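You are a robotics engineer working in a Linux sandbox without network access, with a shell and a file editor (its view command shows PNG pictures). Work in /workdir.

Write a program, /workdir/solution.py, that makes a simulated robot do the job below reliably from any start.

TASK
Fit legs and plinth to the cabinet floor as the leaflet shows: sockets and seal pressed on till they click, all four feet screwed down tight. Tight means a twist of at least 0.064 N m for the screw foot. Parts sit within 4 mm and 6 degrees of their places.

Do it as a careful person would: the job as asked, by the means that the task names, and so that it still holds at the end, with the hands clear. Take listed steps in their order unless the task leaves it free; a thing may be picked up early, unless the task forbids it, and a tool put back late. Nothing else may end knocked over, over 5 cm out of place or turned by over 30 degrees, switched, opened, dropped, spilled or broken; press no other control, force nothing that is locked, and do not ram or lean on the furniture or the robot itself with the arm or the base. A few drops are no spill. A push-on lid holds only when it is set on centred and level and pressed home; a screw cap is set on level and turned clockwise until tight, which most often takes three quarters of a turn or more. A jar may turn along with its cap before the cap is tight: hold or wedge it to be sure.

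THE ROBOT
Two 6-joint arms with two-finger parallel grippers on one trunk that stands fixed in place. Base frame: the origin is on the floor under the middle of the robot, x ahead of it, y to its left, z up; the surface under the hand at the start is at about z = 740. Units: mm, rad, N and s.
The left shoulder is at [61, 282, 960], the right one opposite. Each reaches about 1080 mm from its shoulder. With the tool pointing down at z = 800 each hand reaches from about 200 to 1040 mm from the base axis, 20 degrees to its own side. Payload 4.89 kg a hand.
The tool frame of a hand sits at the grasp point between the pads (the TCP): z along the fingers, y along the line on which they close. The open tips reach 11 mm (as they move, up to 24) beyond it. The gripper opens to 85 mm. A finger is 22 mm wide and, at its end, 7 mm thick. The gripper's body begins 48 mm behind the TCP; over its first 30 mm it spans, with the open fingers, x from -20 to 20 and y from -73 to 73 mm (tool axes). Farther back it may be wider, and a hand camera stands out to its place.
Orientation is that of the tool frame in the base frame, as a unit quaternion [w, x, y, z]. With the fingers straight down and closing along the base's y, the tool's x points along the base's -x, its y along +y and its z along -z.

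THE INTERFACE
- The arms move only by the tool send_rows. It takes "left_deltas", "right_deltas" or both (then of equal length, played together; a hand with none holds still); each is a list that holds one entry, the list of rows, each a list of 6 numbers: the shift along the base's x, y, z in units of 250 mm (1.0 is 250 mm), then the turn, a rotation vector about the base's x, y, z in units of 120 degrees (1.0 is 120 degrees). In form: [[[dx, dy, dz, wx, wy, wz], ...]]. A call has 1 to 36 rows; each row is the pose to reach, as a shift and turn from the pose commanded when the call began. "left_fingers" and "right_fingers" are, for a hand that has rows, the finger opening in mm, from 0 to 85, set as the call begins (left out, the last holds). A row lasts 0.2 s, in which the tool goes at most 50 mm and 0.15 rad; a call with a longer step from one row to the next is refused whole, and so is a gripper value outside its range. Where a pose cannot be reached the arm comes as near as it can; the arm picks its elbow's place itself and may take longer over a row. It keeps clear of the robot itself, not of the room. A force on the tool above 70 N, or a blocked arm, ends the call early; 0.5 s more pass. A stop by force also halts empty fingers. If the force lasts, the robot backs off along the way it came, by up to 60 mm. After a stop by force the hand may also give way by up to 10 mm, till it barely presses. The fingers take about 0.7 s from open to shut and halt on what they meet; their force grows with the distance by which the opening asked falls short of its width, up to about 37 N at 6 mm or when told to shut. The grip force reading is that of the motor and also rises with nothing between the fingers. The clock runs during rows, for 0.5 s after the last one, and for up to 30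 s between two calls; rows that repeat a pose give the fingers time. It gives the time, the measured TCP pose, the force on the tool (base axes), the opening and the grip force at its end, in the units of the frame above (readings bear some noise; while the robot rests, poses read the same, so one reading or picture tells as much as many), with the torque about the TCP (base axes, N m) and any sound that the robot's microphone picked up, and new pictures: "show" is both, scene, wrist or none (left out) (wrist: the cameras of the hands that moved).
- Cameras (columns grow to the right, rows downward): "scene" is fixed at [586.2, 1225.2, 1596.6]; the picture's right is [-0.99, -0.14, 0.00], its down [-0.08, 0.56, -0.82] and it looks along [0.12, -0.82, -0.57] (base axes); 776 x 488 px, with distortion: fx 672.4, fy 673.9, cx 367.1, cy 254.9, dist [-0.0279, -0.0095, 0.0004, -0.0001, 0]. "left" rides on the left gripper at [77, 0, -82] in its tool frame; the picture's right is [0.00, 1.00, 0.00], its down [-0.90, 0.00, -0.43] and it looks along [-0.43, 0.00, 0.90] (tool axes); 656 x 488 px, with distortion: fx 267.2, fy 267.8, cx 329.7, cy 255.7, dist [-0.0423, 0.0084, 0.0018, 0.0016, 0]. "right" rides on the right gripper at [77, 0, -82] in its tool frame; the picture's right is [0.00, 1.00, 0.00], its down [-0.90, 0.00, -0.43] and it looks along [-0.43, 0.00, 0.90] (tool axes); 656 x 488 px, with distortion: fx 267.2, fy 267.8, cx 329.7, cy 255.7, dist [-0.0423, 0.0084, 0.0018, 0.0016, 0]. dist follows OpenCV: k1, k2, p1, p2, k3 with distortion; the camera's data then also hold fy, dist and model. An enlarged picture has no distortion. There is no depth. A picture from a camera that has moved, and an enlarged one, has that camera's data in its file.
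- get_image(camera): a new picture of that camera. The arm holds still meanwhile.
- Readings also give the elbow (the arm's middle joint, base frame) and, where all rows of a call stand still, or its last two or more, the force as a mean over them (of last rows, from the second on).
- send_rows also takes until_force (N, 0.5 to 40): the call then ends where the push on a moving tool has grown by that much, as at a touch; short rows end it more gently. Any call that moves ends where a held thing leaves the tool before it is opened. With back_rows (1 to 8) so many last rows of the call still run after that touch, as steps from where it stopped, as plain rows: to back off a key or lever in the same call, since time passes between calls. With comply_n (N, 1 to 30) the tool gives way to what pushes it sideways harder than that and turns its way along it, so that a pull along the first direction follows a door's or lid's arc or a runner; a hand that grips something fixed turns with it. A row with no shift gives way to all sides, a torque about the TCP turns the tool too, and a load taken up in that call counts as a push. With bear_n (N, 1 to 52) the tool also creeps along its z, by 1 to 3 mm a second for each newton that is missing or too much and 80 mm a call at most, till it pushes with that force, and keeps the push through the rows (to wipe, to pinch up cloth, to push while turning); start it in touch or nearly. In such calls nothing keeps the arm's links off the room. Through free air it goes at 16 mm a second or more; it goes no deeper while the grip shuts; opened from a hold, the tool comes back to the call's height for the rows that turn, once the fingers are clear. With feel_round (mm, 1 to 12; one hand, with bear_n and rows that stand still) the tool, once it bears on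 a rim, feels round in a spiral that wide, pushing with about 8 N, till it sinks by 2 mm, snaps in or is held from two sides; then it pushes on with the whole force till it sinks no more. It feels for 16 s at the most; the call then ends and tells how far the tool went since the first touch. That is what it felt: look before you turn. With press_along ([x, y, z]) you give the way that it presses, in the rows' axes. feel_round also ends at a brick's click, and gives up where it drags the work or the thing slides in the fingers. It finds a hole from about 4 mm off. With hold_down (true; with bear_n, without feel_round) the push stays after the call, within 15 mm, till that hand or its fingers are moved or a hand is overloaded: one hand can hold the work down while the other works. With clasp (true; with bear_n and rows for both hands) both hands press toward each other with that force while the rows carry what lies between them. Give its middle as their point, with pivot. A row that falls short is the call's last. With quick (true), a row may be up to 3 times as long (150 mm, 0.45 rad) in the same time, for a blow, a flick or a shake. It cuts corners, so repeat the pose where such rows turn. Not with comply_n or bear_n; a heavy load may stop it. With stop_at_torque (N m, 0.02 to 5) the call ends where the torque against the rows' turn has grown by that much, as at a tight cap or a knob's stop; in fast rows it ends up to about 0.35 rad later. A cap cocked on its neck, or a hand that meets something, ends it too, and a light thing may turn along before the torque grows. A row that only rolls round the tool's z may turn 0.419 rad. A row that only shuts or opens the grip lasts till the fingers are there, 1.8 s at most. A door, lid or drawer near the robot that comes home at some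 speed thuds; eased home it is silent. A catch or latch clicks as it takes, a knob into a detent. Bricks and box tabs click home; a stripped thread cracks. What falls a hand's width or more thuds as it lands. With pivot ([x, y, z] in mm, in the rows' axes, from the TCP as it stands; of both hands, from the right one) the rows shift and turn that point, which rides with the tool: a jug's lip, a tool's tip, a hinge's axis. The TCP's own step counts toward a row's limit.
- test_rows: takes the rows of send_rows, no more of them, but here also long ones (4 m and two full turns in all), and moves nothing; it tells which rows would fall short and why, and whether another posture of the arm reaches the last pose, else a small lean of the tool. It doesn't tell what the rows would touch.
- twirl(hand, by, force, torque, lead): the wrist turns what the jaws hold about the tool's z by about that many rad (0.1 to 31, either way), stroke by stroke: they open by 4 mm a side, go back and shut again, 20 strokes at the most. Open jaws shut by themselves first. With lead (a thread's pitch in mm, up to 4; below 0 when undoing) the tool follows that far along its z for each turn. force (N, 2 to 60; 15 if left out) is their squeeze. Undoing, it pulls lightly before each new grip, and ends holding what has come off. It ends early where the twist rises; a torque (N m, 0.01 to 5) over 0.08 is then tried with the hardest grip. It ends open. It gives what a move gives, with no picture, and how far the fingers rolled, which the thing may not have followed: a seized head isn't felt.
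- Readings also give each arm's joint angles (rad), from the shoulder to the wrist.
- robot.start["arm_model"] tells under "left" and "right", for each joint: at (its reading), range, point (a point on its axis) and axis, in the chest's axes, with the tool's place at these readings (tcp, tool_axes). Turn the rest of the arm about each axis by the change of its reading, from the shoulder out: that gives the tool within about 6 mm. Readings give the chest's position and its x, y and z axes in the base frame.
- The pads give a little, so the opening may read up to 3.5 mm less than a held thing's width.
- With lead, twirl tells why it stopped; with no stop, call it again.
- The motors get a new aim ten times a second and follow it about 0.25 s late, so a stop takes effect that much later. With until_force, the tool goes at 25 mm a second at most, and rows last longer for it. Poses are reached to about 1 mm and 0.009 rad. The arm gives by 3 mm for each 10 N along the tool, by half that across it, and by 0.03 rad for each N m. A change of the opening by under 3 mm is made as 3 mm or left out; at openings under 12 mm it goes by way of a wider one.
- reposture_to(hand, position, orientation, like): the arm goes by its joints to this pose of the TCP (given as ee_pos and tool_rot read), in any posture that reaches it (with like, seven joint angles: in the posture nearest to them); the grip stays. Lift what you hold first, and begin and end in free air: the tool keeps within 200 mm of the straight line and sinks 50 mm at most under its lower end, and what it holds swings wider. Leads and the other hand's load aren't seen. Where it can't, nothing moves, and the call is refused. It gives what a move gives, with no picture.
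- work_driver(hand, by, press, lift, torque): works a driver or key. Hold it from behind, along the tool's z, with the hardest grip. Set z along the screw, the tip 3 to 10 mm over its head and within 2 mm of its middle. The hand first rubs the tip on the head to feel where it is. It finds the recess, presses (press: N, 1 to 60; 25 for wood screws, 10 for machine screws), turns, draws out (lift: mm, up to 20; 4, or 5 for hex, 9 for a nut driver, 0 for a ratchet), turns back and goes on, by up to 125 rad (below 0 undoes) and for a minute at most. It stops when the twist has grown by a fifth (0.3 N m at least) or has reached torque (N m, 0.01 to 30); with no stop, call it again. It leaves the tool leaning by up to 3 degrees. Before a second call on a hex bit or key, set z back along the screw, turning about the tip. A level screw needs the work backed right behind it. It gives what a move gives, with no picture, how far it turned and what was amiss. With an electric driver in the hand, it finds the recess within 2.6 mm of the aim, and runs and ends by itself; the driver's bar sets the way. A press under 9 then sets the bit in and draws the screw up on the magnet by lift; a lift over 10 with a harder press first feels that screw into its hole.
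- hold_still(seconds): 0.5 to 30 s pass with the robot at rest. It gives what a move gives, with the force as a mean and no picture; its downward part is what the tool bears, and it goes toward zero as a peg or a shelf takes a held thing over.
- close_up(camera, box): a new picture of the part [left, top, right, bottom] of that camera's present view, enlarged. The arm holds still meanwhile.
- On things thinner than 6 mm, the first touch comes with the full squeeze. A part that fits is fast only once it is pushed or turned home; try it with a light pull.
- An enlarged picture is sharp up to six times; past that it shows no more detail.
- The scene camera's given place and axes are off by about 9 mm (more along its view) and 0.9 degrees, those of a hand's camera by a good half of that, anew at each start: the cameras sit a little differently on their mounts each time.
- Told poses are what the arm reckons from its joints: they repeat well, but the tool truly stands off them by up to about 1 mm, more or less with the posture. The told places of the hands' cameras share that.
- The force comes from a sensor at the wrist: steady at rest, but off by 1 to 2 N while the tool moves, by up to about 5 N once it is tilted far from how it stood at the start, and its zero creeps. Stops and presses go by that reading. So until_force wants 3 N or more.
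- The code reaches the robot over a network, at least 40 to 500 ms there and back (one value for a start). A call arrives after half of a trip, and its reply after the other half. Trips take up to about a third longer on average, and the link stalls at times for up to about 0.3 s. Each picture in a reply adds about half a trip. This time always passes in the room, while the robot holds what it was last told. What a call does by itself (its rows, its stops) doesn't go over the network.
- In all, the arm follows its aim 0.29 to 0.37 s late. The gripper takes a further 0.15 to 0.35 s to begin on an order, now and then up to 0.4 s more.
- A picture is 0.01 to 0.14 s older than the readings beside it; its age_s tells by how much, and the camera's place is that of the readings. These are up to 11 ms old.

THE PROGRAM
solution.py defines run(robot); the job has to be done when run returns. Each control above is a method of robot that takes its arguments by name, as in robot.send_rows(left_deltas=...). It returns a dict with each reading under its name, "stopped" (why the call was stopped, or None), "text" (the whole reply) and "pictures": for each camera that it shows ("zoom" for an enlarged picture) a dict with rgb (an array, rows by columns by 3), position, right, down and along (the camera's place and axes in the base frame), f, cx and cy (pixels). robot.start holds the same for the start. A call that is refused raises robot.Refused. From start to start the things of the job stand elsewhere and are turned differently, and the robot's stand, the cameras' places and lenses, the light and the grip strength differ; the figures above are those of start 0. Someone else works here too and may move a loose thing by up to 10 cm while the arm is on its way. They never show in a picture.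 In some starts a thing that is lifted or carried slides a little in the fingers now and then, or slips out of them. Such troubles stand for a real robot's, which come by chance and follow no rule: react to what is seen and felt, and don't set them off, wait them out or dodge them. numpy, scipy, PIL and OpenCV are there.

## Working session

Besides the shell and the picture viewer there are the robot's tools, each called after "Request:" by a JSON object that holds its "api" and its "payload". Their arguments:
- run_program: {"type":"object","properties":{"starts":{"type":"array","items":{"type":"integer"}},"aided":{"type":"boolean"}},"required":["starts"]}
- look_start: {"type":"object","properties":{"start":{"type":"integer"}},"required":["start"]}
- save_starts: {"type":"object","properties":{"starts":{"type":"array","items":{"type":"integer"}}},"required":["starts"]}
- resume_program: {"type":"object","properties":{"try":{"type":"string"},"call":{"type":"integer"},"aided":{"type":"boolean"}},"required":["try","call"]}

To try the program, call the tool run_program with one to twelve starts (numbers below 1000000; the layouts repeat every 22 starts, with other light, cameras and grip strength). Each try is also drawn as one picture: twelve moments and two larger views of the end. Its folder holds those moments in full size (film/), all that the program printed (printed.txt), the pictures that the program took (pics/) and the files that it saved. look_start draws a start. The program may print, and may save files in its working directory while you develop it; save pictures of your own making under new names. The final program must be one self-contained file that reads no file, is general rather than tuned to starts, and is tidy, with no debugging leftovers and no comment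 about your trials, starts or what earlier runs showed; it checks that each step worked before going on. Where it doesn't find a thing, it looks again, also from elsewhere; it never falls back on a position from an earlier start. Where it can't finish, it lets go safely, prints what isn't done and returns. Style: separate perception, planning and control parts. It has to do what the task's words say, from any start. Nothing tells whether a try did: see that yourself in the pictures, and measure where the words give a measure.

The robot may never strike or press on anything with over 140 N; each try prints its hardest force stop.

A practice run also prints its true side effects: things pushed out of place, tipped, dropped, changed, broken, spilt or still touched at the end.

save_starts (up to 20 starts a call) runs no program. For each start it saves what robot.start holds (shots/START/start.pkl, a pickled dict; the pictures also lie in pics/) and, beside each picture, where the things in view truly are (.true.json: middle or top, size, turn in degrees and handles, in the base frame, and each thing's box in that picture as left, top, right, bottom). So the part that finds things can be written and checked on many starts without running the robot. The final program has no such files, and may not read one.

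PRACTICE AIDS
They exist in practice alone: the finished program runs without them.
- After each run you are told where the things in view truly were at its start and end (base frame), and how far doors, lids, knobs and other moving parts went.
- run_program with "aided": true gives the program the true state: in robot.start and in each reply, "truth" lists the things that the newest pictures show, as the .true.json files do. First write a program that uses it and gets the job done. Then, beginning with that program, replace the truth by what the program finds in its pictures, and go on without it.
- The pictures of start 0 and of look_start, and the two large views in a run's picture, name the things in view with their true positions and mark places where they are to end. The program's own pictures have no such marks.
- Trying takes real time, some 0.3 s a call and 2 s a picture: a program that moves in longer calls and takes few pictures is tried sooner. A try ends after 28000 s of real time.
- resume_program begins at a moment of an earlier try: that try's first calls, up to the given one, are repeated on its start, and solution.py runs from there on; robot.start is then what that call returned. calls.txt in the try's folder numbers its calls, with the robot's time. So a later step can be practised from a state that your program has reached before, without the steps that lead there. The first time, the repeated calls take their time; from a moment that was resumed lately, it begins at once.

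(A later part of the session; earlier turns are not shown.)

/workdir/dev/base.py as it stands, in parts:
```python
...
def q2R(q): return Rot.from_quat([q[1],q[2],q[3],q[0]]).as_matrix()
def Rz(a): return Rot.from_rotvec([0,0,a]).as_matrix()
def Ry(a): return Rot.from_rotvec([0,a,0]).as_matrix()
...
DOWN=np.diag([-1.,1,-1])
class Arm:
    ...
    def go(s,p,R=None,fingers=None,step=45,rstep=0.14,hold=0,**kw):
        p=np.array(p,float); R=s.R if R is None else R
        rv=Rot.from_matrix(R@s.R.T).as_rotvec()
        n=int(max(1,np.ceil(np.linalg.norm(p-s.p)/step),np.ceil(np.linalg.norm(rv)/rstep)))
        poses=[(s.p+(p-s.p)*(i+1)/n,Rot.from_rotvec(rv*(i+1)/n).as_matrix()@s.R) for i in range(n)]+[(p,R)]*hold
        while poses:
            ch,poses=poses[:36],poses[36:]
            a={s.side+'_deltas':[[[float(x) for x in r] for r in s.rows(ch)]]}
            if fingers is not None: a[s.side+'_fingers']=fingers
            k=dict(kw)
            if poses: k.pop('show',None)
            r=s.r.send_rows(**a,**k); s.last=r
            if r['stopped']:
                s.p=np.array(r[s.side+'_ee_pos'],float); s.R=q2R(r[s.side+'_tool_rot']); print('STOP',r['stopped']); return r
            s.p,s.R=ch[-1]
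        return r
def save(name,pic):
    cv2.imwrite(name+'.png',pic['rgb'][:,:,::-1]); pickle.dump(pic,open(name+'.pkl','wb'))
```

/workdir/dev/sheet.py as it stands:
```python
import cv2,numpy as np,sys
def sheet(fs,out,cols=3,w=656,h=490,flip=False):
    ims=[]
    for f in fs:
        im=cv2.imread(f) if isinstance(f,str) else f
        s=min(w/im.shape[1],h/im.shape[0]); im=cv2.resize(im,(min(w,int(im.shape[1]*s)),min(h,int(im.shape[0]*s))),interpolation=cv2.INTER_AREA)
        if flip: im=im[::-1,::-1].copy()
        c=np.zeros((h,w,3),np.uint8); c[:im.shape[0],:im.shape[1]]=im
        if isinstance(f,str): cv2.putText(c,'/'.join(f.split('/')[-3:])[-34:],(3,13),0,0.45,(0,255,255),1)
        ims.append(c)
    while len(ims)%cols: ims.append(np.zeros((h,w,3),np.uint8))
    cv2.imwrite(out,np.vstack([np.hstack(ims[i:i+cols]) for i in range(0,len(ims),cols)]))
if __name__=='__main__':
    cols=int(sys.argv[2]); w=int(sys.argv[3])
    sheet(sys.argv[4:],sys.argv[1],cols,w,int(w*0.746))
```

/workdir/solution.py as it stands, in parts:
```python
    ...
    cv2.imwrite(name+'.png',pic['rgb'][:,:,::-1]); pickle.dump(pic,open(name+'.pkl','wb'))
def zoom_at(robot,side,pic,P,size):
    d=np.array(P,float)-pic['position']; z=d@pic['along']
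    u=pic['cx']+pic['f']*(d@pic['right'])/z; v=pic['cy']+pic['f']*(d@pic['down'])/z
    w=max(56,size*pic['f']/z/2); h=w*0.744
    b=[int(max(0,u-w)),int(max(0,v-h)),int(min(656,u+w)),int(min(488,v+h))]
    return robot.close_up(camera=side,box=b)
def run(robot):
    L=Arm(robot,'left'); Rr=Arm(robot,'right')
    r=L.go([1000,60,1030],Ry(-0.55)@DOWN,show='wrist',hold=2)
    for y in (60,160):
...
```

```bash
cd /workdir; python3 - <<'E'
s=open('dev/base.py').read()
s=s.replace("""            s.p,s.R=ch[-1]
""","""            s.p,s.R=ch[-1]
            if 'out of reach' in r['text']:
                print('REACH',p); s.p=np.array(r[s.side+'_ee_pos'],float); s.R=q2R(r[s.side+'_tool_rot']); return r
""")
s+='''
def zoom_at(robot,side,pic,P,size):
    d=np.array(P,float)-pic['position']; z=d@pic['along']
    x=(d@pic['right'])/z; y=(d@pic['down'])/z; k=1-0.04*(x*x+y*y)
    u=pic['cx']+pic['f']*x*k; v=pic['cy']+pic['f']*y*k
    w=max(56,size*pic['f']/z/2); h=w*0.744
    u=np.clip(u,w,656-w); v=np.clip(v,h,488-h)
    return robot.close_up(camera=side,box=[int(u-w),int(v-h),int(u+w),int(v+h)])
'''
open('dev/base.py','w').write(s)
E
cat dev/base.py > solution.py; cat >> solution.py <<'E'
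def run(robot):
    L=Arm(robot,'left'); Rr=Arm(robot,'right')
    r=L.go([760,0,950],Ry(0.15)@DOWN,show='wrist',hold=2)
    r=L.go([720,0,950],Ry(-0.1)@DOWN,show='wrist',hold=2)
    r=L.go([780,300,930],Ry(0.3)@DOWN,show='wrist',hold=2)
    pic=r['pictures']['left']
    for P in ([773,308,774],[670,370,774],[778,178,764],[807,232,802],[648,267,774]):
        zoom_at(robot,'left',pic,P,120)
    r=L.go([860,420,900],Ry(0.0)@DOWN,show='wrist',hold=2)
    pic=r['pictures']['left']
    for P in ([856,477,756],[974,470,756],[885,325,770]):
        zoom_at(robot,'left',pic,P,170)
    r=Rr.go([800,-330,950],Ry(0.3)@DOWN,show='wrist',hold=2)
    pic=r['pictures']['right']
    for P in ([690,-324,769],[948,-314,764],[690,-415,790],[900,-415,790]):
        zoom_at(robot,'right',pic,P,120)
    print(r['text']); print(r.keys())
E
```

```text
(no output)
```

Request:
{"api": "run_program", "payload": {"starts": [0], "aided": true}}

```text
start 0: the program ran to its end; ended at 17 s after 17 calls; force stops 0; side effects: none; picture: runs/007_start0/film.png
truly, at the start (base frame, mm): leg tube middle [856.0, 477.0, 756.0], turned -177.0 degrees; leg tube middle [974.0, 470.0, 756.0], turned 163.0 degrees; leg tube middle [807.0, 232.0, 802.0], turned -71.0 degrees; leg tube middle [929.0, 188.0, 802.0], turned -38.0 degrees; plinth clip middle [778.0, 178.0, 764.0], turned -90.0 degrees; plinth clip middle [948.0, -314.0, 764.0], turned 45.0 degrees; plinth board middle [795.0, -434.0, 813.0], turned 180.0 degrees; leg socket middle [670.0, 370.0, 774.0], turned -90.0 degrees; screw foot middle [690.0, -238.0, 769.0], turned -90.0 degrees; leg socket middle [648.0, 267.0, 774.0], turned -167.0 degrees; screw foot middle [690.0, -324.0, 769.0], turned -90.0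 degrees; leg socket middle [773.0, 308.0, 774.0], turned 131.0 degrees; screw foot middle [785.0, -238.0, 769.0], turned -90.0 degrees; leg socket middle [678.0, 181.0, 772.0], turned 71.0 degrees; screw foot middle [765.0, -324.0, 769.0], turned 165.0 degrees; plinth seal middle [795.0, -385.0, 766.0], turned 0.0 degrees
truly, at the end (base frame, mm): leg tube middle [856.0, 477.0, 756.0], turned -177.0 degrees; leg tube middle [974.0, 470.0, 756.0], turned 163.0 degrees; leg tube middle [807.0, 232.0, 802.0], turned -71.0 degrees; leg tube middle [929.0, 188.0, 802.0], turned -38.0 degrees; plinth clip middle [778.0, 178.0, 764.0], turned -90.0 degrees; plinth clip middle [948.0, -314.0, 764.0], turned 45.0 degrees; plinth board middle [795.0, -434.0, 813.0], turned 180.0 degrees; leg socket middle [670.0, 370.0, 774.0], turned -90.0 degrees; screw foot middle [690.0, -238.0, 769.0], turned -90.0 degrees; leg socket middle [648.0, 267.0, 774.0], turned -167.0 degrees; screw foot middle [690.0, -324.0, 769.0], turned -90.0 degrees; leg socket middle [773.0, 308.0, 774.0], turned 131.0 degrees; screw foot middle [785.0, -238.0, 769.0], turned -90.0 degrees; leg socket middle [678.0, 181.0, 772.0], turned 71.0 degrees; screw foot middle [765.0, -324.0, 769.0], turned 165.0 degrees; plinth seal middle [795.0, -385.0, 766.0], turned 0.0 degrees
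clock: 15.3
left_ee_pos: [859.6, 420.4, 900.0]
left_tool_rot: [-0.001, 0.001, 1.0, 0.001]
left_force: [0.3, 0.5, 0.1]
left_mean force: [0.19, 0.3, 0.24]
left_moment: [-0.08, 0.03, 0.0]
left_finger_gap: 85.0
left_finger_force: 0.1
left_joint angles: [-0.168, 0.822, 0.0, 1.025, 1.847, 1.573, -0.169]
left_elbow: [368.0, 464.9, 1249.0]
right_ee_pos: [800.4, -329.6, 949.7]
right_tool_rot: [-0.149, 0.0, 0.989, 0.0]
right_force: [1.5, 0.3, 0.2]
right_mean force: [1.88, 0.4, 0.5]
right_moment: [-0.05, 0.21, -0.01]
right_finger_gap: 85.0
right_finger_force: 0.1
right_joint angles: [-0.054, 0.85, 0.0, 0.796, 1.347, 1.587, -0.051]
right_elbow: [378.9, -430.2, 1240.0]
right joints allow a turn about the tool's z of: [2.967, -2.967]
chest position: [-0.1, -0.1, 960.0]
chest axes: [[1.0, 0.0001, 0.0], [-0.0001, 1.0, 0.0], [0.0, 0.0, 1.0]]
dict_keys(['stopped', 'text', 'clock', 'left_ee_pos', 'left_tool_rot', 'left_force', 'left_mean force', 'left_moment', 'left_finger_gap', 'left_finger_force', 'left_joint angles', 'left_elbow', 'right_ee_pos', 'right_tool_rot', 'right_force', 'right_mean force', 'right_moment', 'right_finger_gap', 'right_finger_force', 'right_joint angles', 'right_elbow', "right joints allow a turn about the tool's z of", 'chest position', 'chest axes', 'truth', 'pictures'])
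```

```bash
cd /workdir; ls runs/007_start0/pics/*.png | xargs -n1 basename | tr '\n' ' '; python3 dev/sheet.py pics/a.png 3 656 $(ls runs/007_start0/pics/*zoom.png)
```

```text
000_left.png 000_right.png 000_scene.png 001_left.png 002_left.png 003_left.png 005_zoom.png 006_zoom.png 007_zoom.png 008_zoom.png 009_zoom.png 010_left.png 011_zoom.png 012_zoom.png 014_zoom.png 015_right.png 016_zoom.png 017_zoom.png 018_zoom.png 019_zoom.png 
```

View /workdir/pics/a.png

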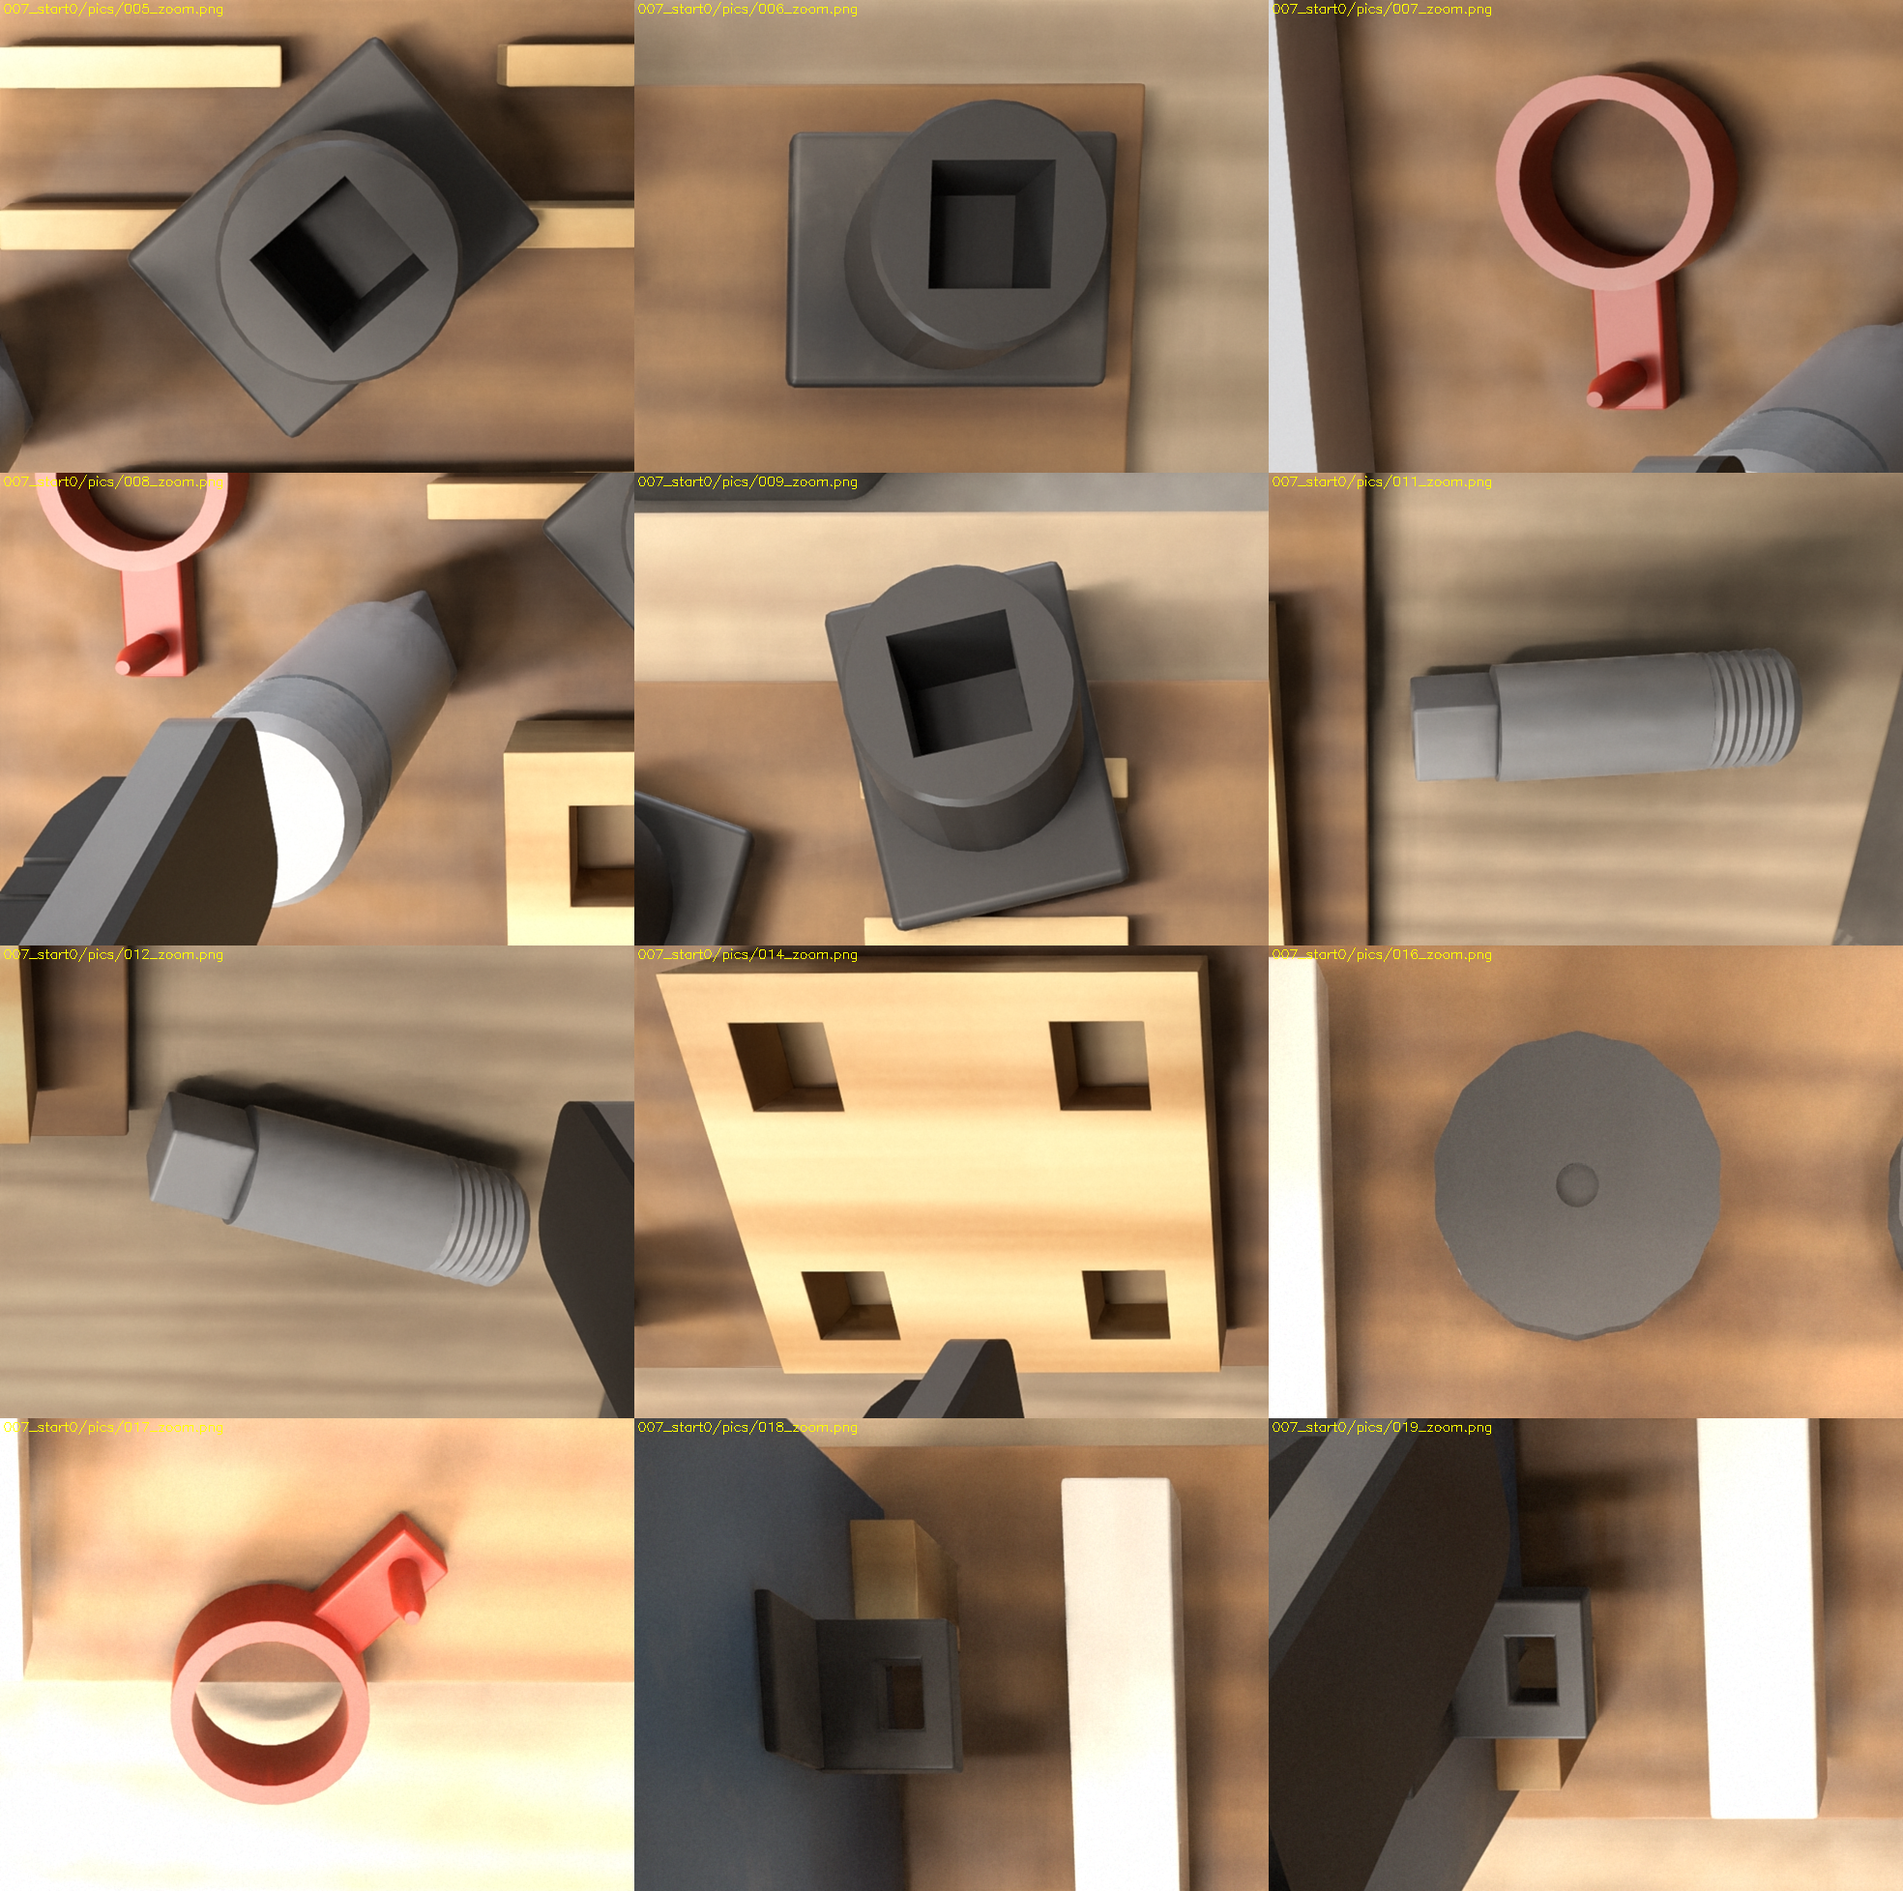

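```bash
cd /workdir; cat dev/base.py > solution.py; cat >> solution.py <<'E'
def look(A,P,d,yaw,tilt,sizes=(),pts=None):
    R=Rz(np.radians(yaw))@Ry(np.radians(-tilt))@DOWN
    p=np.array(P,float)-R@np.array([25,0,d])
    hi=A.p.copy(); hi[2]=max(hi[2],990); 
    if A.p[2]<985: A.go(hi)
    A.go([p[0],p[1],max(p[2],990)],R)
    r=A.go(p,R,show='wrist',hold=2); pic=r['pictures'][A.side]
    for Q,s in sizes: zoom_at(A.r,A.side,pic,Q,s)
def run(robot):
    L=Arm(robot,'left'); Rr=Arm(robot,'right')
    for A,sg in ((L,1),(Rr,-1)):
        for yaw,tilt,d in ((0,0,170),(-80*sg,0,150),(60*sg,-10,180),(0,25,200),(-150*sg,0,170),(-50*sg,25,150)):
            look(A,[770,0,770],d,yaw,tilt)
        A.go([700,300*sg,1000],DOWN)
    look(L,[670,370,774],130,0,55,[([670,370,774],100),([773,308,774],100),([778,178,764],100),([807,232,802],160)])
    look(L,[678,181,772],130,0,60,[([678,181,772],100),([778,178,764],100),([700,130,760],150)])
    look(Rr,[690,-324,769],130,0,60,[([690,-324,769],100),([650,-385,766],70),([670,-420,800],160)])
    look(Rr,[645,-400,769],130,-30,60,[([645,-385,766],70),([690,-420,790],90)])
    look(Rr,[795,-430,800],200,-90,35,[([690,-420,790],90),([900,-420,790],90)])
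E
```

```text
(no output)
```

Request:
{"api": "run_program", "payload": {"starts": [0]}}

```text
start 0: the program ran to its end; ended at 114 s after 63 calls; force stops 0; side effects: none; picture: runs/008_start0/film.png
truly, at the start (base frame, mm): leg tube middle [856.0, 477.0, 756.0], turned -177.0 degrees; leg tube middle [974.0, 470.0, 756.0], turned 163.0 degrees; leg tube middle [807.0, 232.0, 802.0], turned -71.0 degrees; leg tube middle [929.0, 188.0, 802.0], turned -38.0 degrees; plinth clip middle [778.0, 178.0, 764.0], turned -90.0 degrees; plinth clip middle [948.0, -314.0, 764.0], turned 45.0 degrees; plinth board middle [795.0, -434.0, 813.0], turned 180.0 degrees; leg socket middle [670.0, 370.0, 774.0], turned -90.0 degrees; screw foot middle [690.0, -238.0, 769.0], turned -90.0 degrees; leg socket middle [648.0, 267.0, 774.0], turned -167.0 degrees; screw foot middle [690.0, -324.0, 769.0], turned -90.0 degrees; leg socket middle [773.0, 308.0, 774.0], turned 131.0 degrees; screw foot middle [785.0, -238.0, 769.0], turned -90.0 degrees; leg socket middle [678.0, 181.0, 772.0], turned 71.0 degrees; screw foot middle [765.0, -324.0, 769.0], turned 165.0 degrees; plinth seal middle [795.0, -385.0, 766.0], turned 0.0 degrees
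truly, at the end (base frame, mm): leg tube middle [856.0, 477.0, 756.0], turned -177.0 degrees; leg tube middle [974.0, 470.0, 756.0], turned 163.0 degrees; leg tube middle [807.0, 232.0, 802.0], turned -71.0 degrees; leg tube middle [929.0, 188.0, 802.0], turned -38.0 degrees; plinth clip middle [778.0, 178.0, 764.0], turned -90.0 degrees; plinth clip middle [948.0, -314.0, 764.0], turned 45.0 degrees; plinth board middle [795.0, -434.0, 813.0], turned 180.0 degrees; leg socket middle [670.0, 370.0, 774.0], turned -90.0 degrees; screw foot middle [690.0, -238.0, 769.0], turned -90.0 degrees; leg socket middle [648.0, 267.0, 774.0], turned -167.0 degrees; screw foot middle [690.0, -324.0, 769.0], turned -90.0 degrees; leg socket middle [773.0, 308.0, 774.0], turned 131.0 degrees; screw foot middle [785.0, -238.0, 769.0], turned -90.0 degrees; leg socket middle [678.0, 181.0, 772.0], turned 71.0 degrees; screw foot middle [765.0, -324.0, 769.0], turned 165.0 degrees; plinth seal middle [795.0, -385.0, 766.0], turned 0.0 degrees
```

```bash
cd /workdir; ls runs/008_start0/pics/*.png | xargs -n1 basename | tr '\n' ' '; python3 dev/sheet.py pics/a.png 4 490 $(ls runs/008_start0/pics/*zoom.png) $(ls runs/008_start0/pics/*left.png | sed -n 2p)  $(ls runs/008_start0/pics/*right.png | tail -1)
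```

```text
000_left.png 000_right.png 000_scene.png 002_left.png 006_left.png 010_left.png 014_left.png 019_left.png 023_left.png 027_right.png 031_right.png 035_right.png 039_right.png 043_right.png 047_right.png 051_left.png 052_zoom.png 053_zoom.png 054_zoom.png 055_zoom.png 059_left.png 060_zoom.png 061_zoom.png 062_zoom.png 065_right.png 066_zoom.png 068_zoom.png 069_zoom.png 072_right.png 074_zoom.png 075_zoom.png 078_right.png 080_zoom.png 081_zoom.png 
```

View /workdir/pics/a.png

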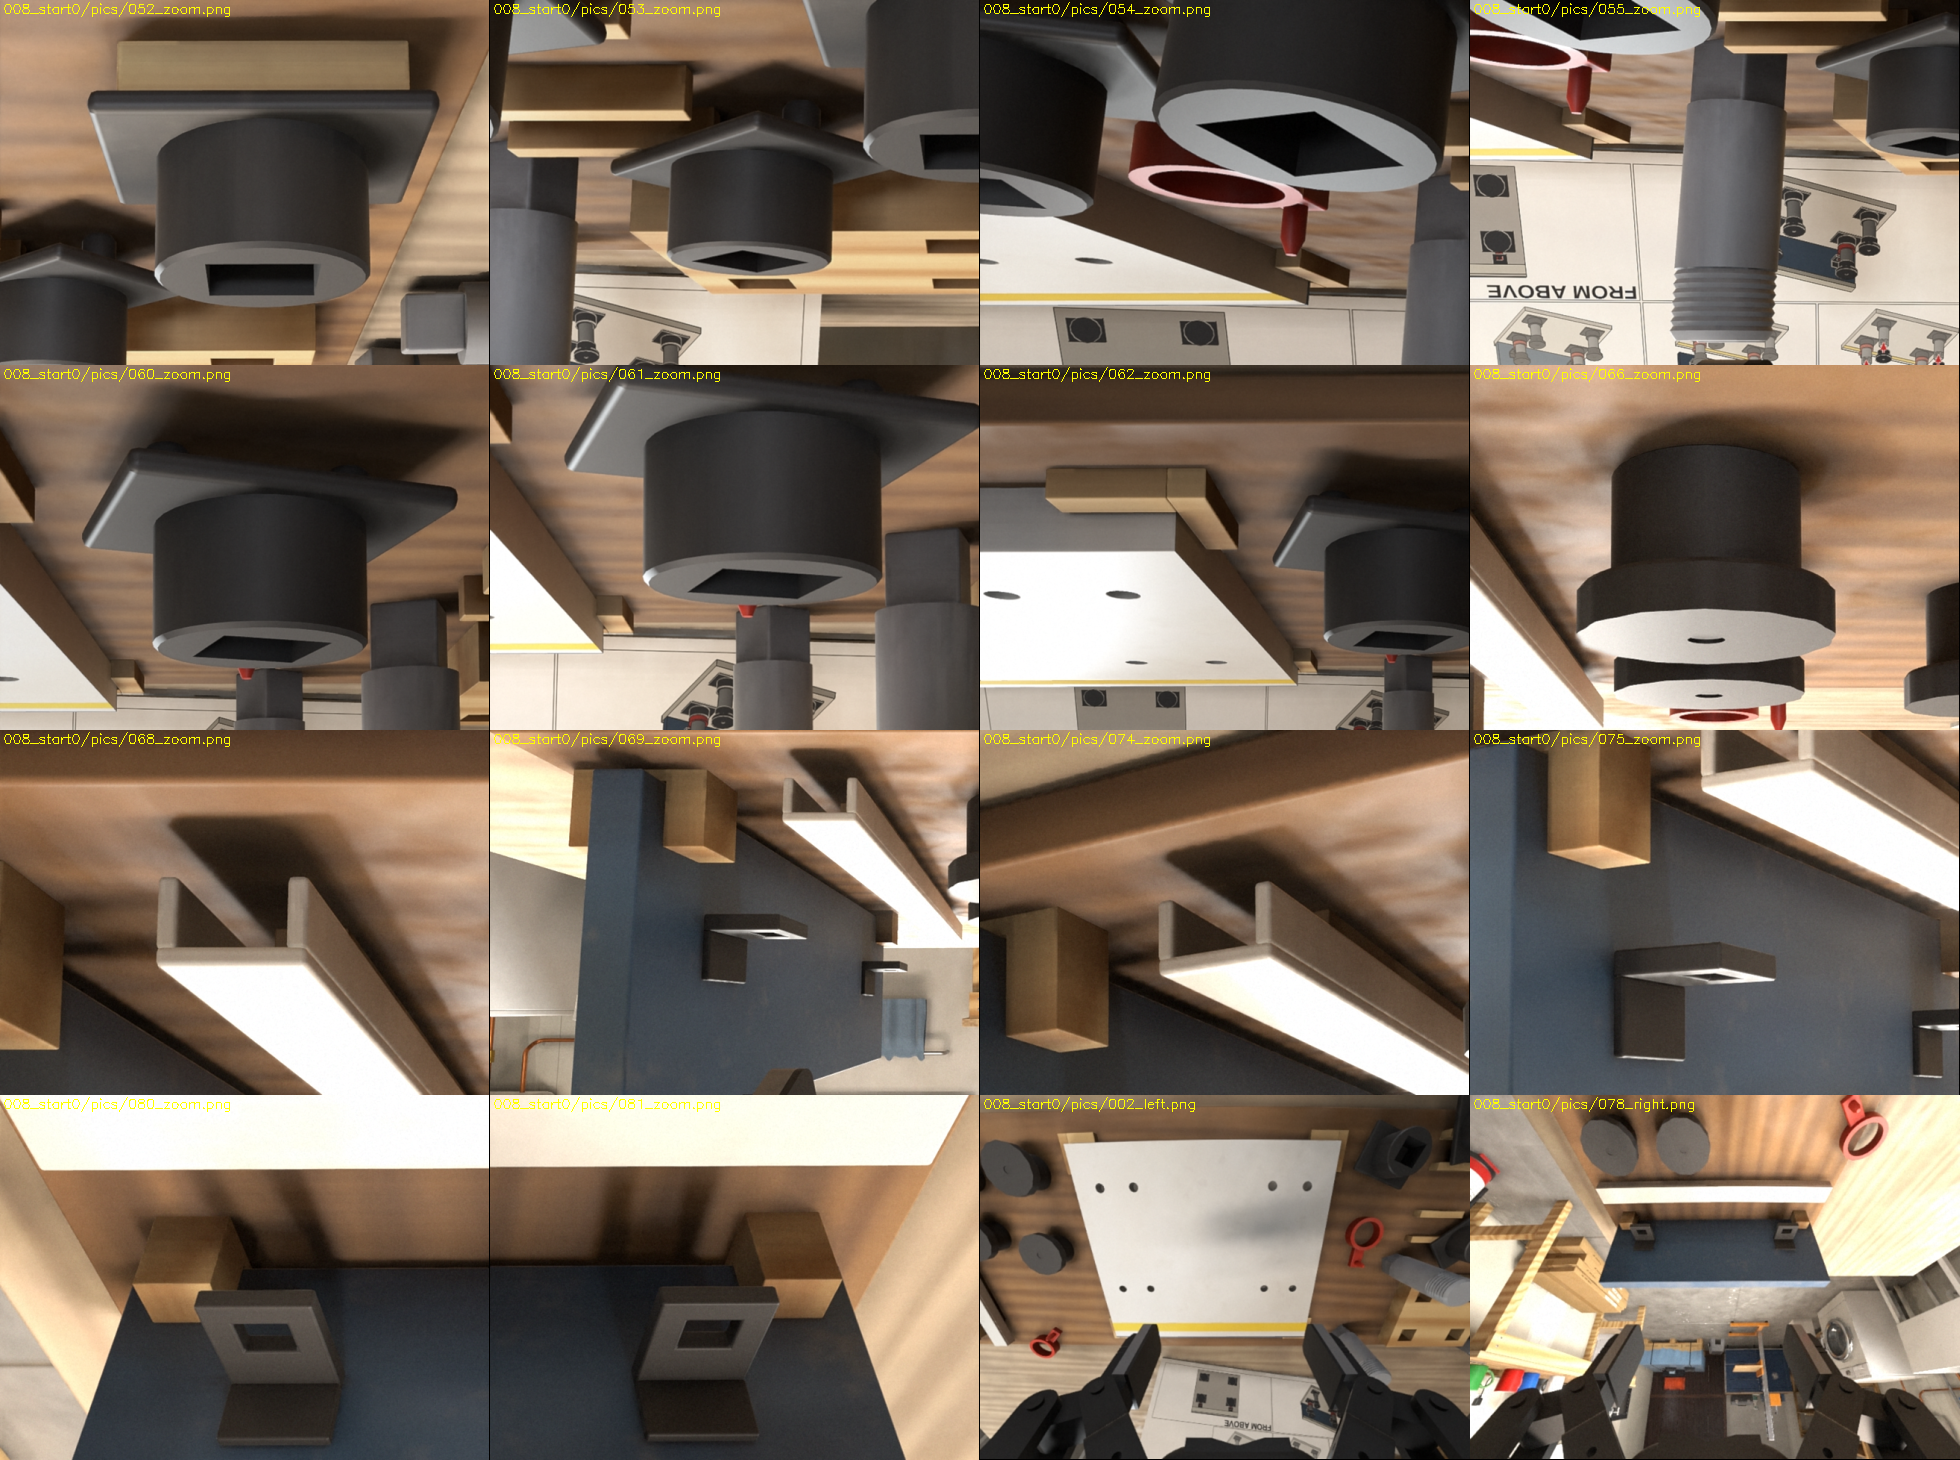

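```bash
cd /workdir; cat > dev/cam.py <<'E'
import numpy as np,cv2,json,glob
from scipy.spatial.transform import Rotation as Rot
from scipy.optimize import least_squares
np.set_printoptions(precision=2,suppress=True,linewidth=160)
class Cam:
    def __init__(s,f,corr=np.zeros(6)):
        d=json.load(open(f[:-4]+'.json')); s.im=cv2.imread(f); s.d=d
        s.R0=Rot.from_matrix(np.array([d['right'],d['down'],d['along']]).T).as_matrix(); s.p0=np.array(d['position'])
        s.K=np.array([[d['f'],0,d['cx']],[0,d.get('fy',d['f']),d['cy']],[0,0,1]]); s.dist=np.array(d.get('dist',np.zeros(5)),float); s.set(corr)
    def set(s,c):
        s.p=s.p0+s.R0@c[:3]; s.R=s.R0@Rot.from_rotvec(c[3:6]/1000).as_matrix()
    def proj(s,P):
        X=(np.atleast_2d(P)-s.p)@s.R
        return cv2.projectPoints(X,np.zeros(3),np.zeros(3),s.K,s.dist)[0][:,0]
    def ray(s,uv):
        x=cv2.undistortPoints(np.array(uv,float).reshape(-1,1,2),s.K,s.dist)[:,0]
        return np.c_[x,np.ones(len(x))]@s.R.T
    def hit(s,uv,z,ax=2):
        r=s.ray(uv); return s.p+r*((z-s.p[ax])/r[:,ax])[:,None]
def holes(c):
    g=cv2.cvtColor(c.im,cv2.COLOR_BGR2GRAY).astype(np.float32)
    bg=cv2.morphologyEx(g,cv2.MORPH_CLOSE,cv2.getStructuringElement(cv2.MORPH_ELLIPSE,(25,25)))
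    m=(g<0.7*bg).astype(np.uint8); n,l,st,ce=cv2.connectedComponentsWithStats(m); out=[]
    for i in range(1,n):
        x,y,w,h,a=st[i]
        if not(12<a<400) or a<0.55*w*h: continue
        P=c.hit(ce[i],770)[0]
        if not(660<P[0]<900 and abs(P[1])<145): continue
        sl=np.s_[max(0,y-2):y+h+2,max(0,x-2):x+w+2]; W=np.clip((0.92-g[sl]/bg[sl])/0.4,0,1); yy,xx=np.mgrid[sl]
        if W.shape!=yy.shape: continue
        out.append(((W*xx).sum()/W.sum(),(W*yy).sum()/W.sum()))
    return np.array(out)
E
cat > dev/cal1.py <<'E'
import sys; sys.path.insert(0,'dev')
from cam import *
H=np.array([[x,y,770.] for x in (705,860) for y in (-123,-87,87,123)])
obs=[]
for side,n in (('left',0),('right',1)):
    for f in sorted(glob.glob(f'runs/008_start0/pics/*{side}.png'))[1:7]:
        c=Cam(f); h=holes(c); P=c.hit(h,770)
        if len(obs)==0: print(P)
        for uv,p in zip(h,P):
            d=np.linalg.norm(H-p,axis=1)
            if d.min()<17: obs.append((c,n,d.argmin(),uv))
def res(x):
    r=[]
    for c,n,i,uv in obs:
        c.set(x[6*n:6*n+6]); r.append(c.proj(x[12:36].reshape(8,3)[i])[0]-uv)
    return np.concatenate(r)
s=least_squares(res,np.r_[np.zeros(12),H.ravel()],loss='soft_l1',f_scale=0.5)
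print(len(obs),s.x[:12].reshape(2,6),'\n',s.x[12:].reshape(8,3),np.std(s.fun))
r=s.fun.reshape(-1,2)
for c in dict.fromkeys(o[0] for o in obs):
    k=[i for i,o in enumerate(obs) if o[0] is c]; print(len(k),r[k].mean(0),r[k].std(0))
np.save('dev/corr0.npy',s.x[:12].reshape(2,6))
E
python3 dev/cal1.py
```

```text
[[ 664.04   80.18  770.  ]
 [ 665.01   65.04  770.  ]
 [ 711.6    51.71  770.  ]
 [ 712.01 -106.93  770.  ]
 [ 711.44   91.51  770.  ]
 [ 841.5  -107.19  770.  ]
 [ 841.21   52.3   770.  ]
 [ 841.04   92.25  770.  ]]
24 [[-2.68  1.6  -0.6   9.29 -1.51  1.44]
 [ 2.2  -0.91 -2.34  3.23 -1.92  3.22]] 
 [[ 710.49 -110.71  769.23]
 [ 696.47  -76.94  772.82]
 [ 710.49   89.31  769.18]
 [ 693.1   138.48  766.87]
 [ 854.25 -106.4   797.36]
 [ 828.59 -100.49  784.87]
 [ 844.22   93.6   765.5 ]
 [ 857.86  112.37  759.13]] 2.3425600156804793
1 [-0.12  0.09] [0. 0.]
2 [0.05 0.11] [0.02 0.06]
2 [ 0.33 -0.12] [0.18 0.07]
1 [-0.29  0.09] [0. 0.]
3 [-5.18 -0.06] [7.87 0.08]
2 [-0.1  -0.02] [0.11 0.01]
2 [0.07 0.08] [0.27 0.  ]
1 [0.06 0.2 ] [0. 0.]
3 [0.01 0.01] [0.16 0.42]
2 [ 0.21 -0.04] [0.28 0.06]
2 [-0.26 -0.11] [0.18 0.11]
3 [-0.01 -0.02] [0.02 0.02]
```

```bash
cd /workdir; sed -i 's/for x in (705,860) for y in (-123,-87,87,123)/for x in (710,840) for y in (-150,-110,50,90)/' dev/cal1.py; sed -i 's/abs(P\[1\])<145/abs(P[1]+30)<145/' dev/cam.py; python3 dev/cal1.py
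```

```text
[[ 664.04   80.18  770.  ]
 [ 665.01   65.04  770.  ]
 [ 711.6    51.71  770.  ]
 [ 712.01 -106.93  770.  ]
 [ 711.44   91.51  770.  ]
 [ 712.15 -146.53  770.  ]
 [ 841.5  -107.19  770.  ]
 [ 841.21   52.3   770.  ]
 [ 841.04   92.25  770.  ]
 [ 841.64 -147.15  770.  ]]
94 [[-3.16  2.48 -2.82 10.57  0.61  1.02]
 [ 2.35  0.86 -4.56  7.8  -1.76  0.79]] 
 [[ 710.28 -152.1   769.26]
 [ 710.16 -111.88  769.25]
 [ 709.85   49.63  769.12]
 [ 709.75   90.09  769.17]
 [ 841.31 -151.87  769.31]
 [ 841.31 -111.69  769.23]
 [ 841.28   49.93  769.  ]
 [ 841.19   90.42  769.04]] 0.3783774098518999
8 [-0.16  0.03] [0.07 0.03]
8 [-0.02  0.13] [0.15 0.07]
8 [ 0.25 -0.64] [0.08 1.43]
8 [-0.16  0.  ] [0.08 0.03]
8 [0.22 0.02] [0.12 0.05]
8 [-0.06 -0.01] [0.14 0.09]
8 [0.2  0.14] [0.08 0.05]
7 [-0.07  0.01] [0.11 0.47]
8 [ 0.03 -0.14] [0.16 0.08]
8 [0.26 0.04] [0.18 0.09]
8 [-0.39 -0.02] [0.13 0.1 ]
7 [-0.01 -0.09] [0.06 0.06]
```

```bash
cd /workdir; cat >> dev/cal1.py <<'E'
for fixed in (0,1,2):
    def res(x):
        r=[]
        for c,n,i,uv in obs:
            c.set(x[6*n:6*n+6]); q=c.proj(H[i]+x[12+3*n:15+3*n]*(fixed!=1))[0]
            if fixed==2: q=(q-c.K[:2,2])*(1+x[18+n]/1000)+c.K[:2,2]
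            r.append(q-uv)
        return np.concatenate(r)
    s=least_squares(res,np.zeros(20),loss='cauchy',f_scale=0.4)
    print(s.x[:12].reshape(2,6),s.x[12:],np.median(abs(s.fun)))
    if fixed==1: np.save('dev/corr0.npy',s.x[:12].reshape(2,6))
E
python3 dev/cal1.py | tail -6
```

```text
[[-2.79  1.32 -0.46  8.57 -0.64  2.18]
 [ 2.59  0.58 -2.65  8.2  -3.24  1.99]] [ 0.58 -0.52 -0.78  0.41 -0.94 -0.37  0.    0.  ] 0.07994565594255221
[[-3.77  0.65 -1.45  5.67  2.78  4.18]
 [ 3.24  2.34 -2.55 13.04 -3.12  3.79]] [0. 0. 0. 0. 0. 0. 0. 0.] 0.3571299766987508
[[-2.77  1.33 -0.76  8.61 -0.68  2.16]
 [ 2.74  0.55 -3.65  8.28 -3.81  1.82]] [ 0.59 -0.51 -0.8   0.43 -0.96 -0.5   1.34  5.  ] 0.06670198310386866
```

```bash
mkdir -p /workdir/src; cd /workdir; cat > dev/meas.py <<'E'
import sys; sys.path.insert(0,'dev')
from cam import *
CORR={'left':np.array([-2.79,1.32,-0.46,8.57,-0.64,2.18]),'right':np.array([2.59,0.58,-2.65,8.2,-3.24,1.99])}
OFF={'left':np.array([0.58,-0.52,-0.78]),'right':np.array([0.41,-0.94,-0.37])}
def cam(run,n,side):
    f=glob.glob(f'runs/{run}/pics/{n:03d}_*.png')[0]; c=Cam(f,CORR[side]); c.p=c.p-OFF[side]; return c
def ortho(c,ax,val,lo,hi,s):
    """picture warped on the plane axis=val; lo,hi over the two other axes; s px per mm, grid every 10 mm"""
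    o=[i for i in range(3) if i!=ax]
    a=np.arange(lo[0],hi[0],1/s); b=np.arange(lo[1],hi[1],1/s); A,B=np.meshgrid(a,b)
    P=np.zeros((A.size,3)); P[:,ax]=val; P[:,o[0]]=A.ravel(); P[:,o[1]]=B.ravel()
    uv=c.proj(P).astype(np.float32).reshape(*A.shape,2); im=cv2.remap(c.im,uv[...,0],uv[...,1],cv2.INTER_CUBIC)
    im=(255*(im/255.)**0.7).astype(np.uint8); ov=im.copy(); st=10 if s>2.5 else 50
    for t in range(int(np.ceil(lo[0]/st))*st,int(hi[0]),st):
        x=int(round((t-lo[0])*s)); cv2.line(ov,(x,0),(x,9999),(0,255,0),1); cv2.putText(im,str(t),(x+1,10),0,0.33,(255,0,255),1)
    for t in range(int(np.ceil(lo[1]/st))*st,int(hi[1]),st):
        y=int(round((t-lo[1])*s)); cv2.line(ov,(0,y),(9999,y),(0,255,0),1); cv2.putText(im,str(t),(0,y-1),0,0.33,(255,0,255),1)
    return cv2.addWeighted(im,0.75,ov,0.25,0)
E
python3 - <<'E'
import sys; sys.path.insert(0,'dev')
from meas import *
from sheet import sheet
A='007_start0';B='008_start0'
ims=[ortho(cam(A,6,'left'),2,794,(630,330),(710,410),6),
ortho(cam(B,52,'left'),0,645,(330,745),(410,805),6),
ortho(cam(B,52,'left'),0,670,(330,745),(410,805),6),
ortho(cam(A,7,'left'),2,766,(735,140),(815,220),6),
ortho(cam(A,7,'left'),2,776,(735,140),(815,220),6),
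ortho(cam(B,54,'left'),0,805,(150,745),(210,785),8),
ortho(cam(B,55,'left'),0,807,(190,745),(270,860),4),
ortho(cam(A,11,'left'),2,756,(820,420),(900,535),4),
ortho(cam(A,16,'right'),2,786,(650,-364),(730,-284),6),
ortho(cam(B,66,'right'),0,690,(-364,740),(-284,800),6),
ortho(cam(B,68,'right'),0,645,(-410,745),(-360,785),10),
ortho(cam(B,69,'right'),0,645,(-470,745),(-370,850),4.5),
]
sheet(ims,'pics/a.png',4,490,490)
E
```

```text
(no output)
```

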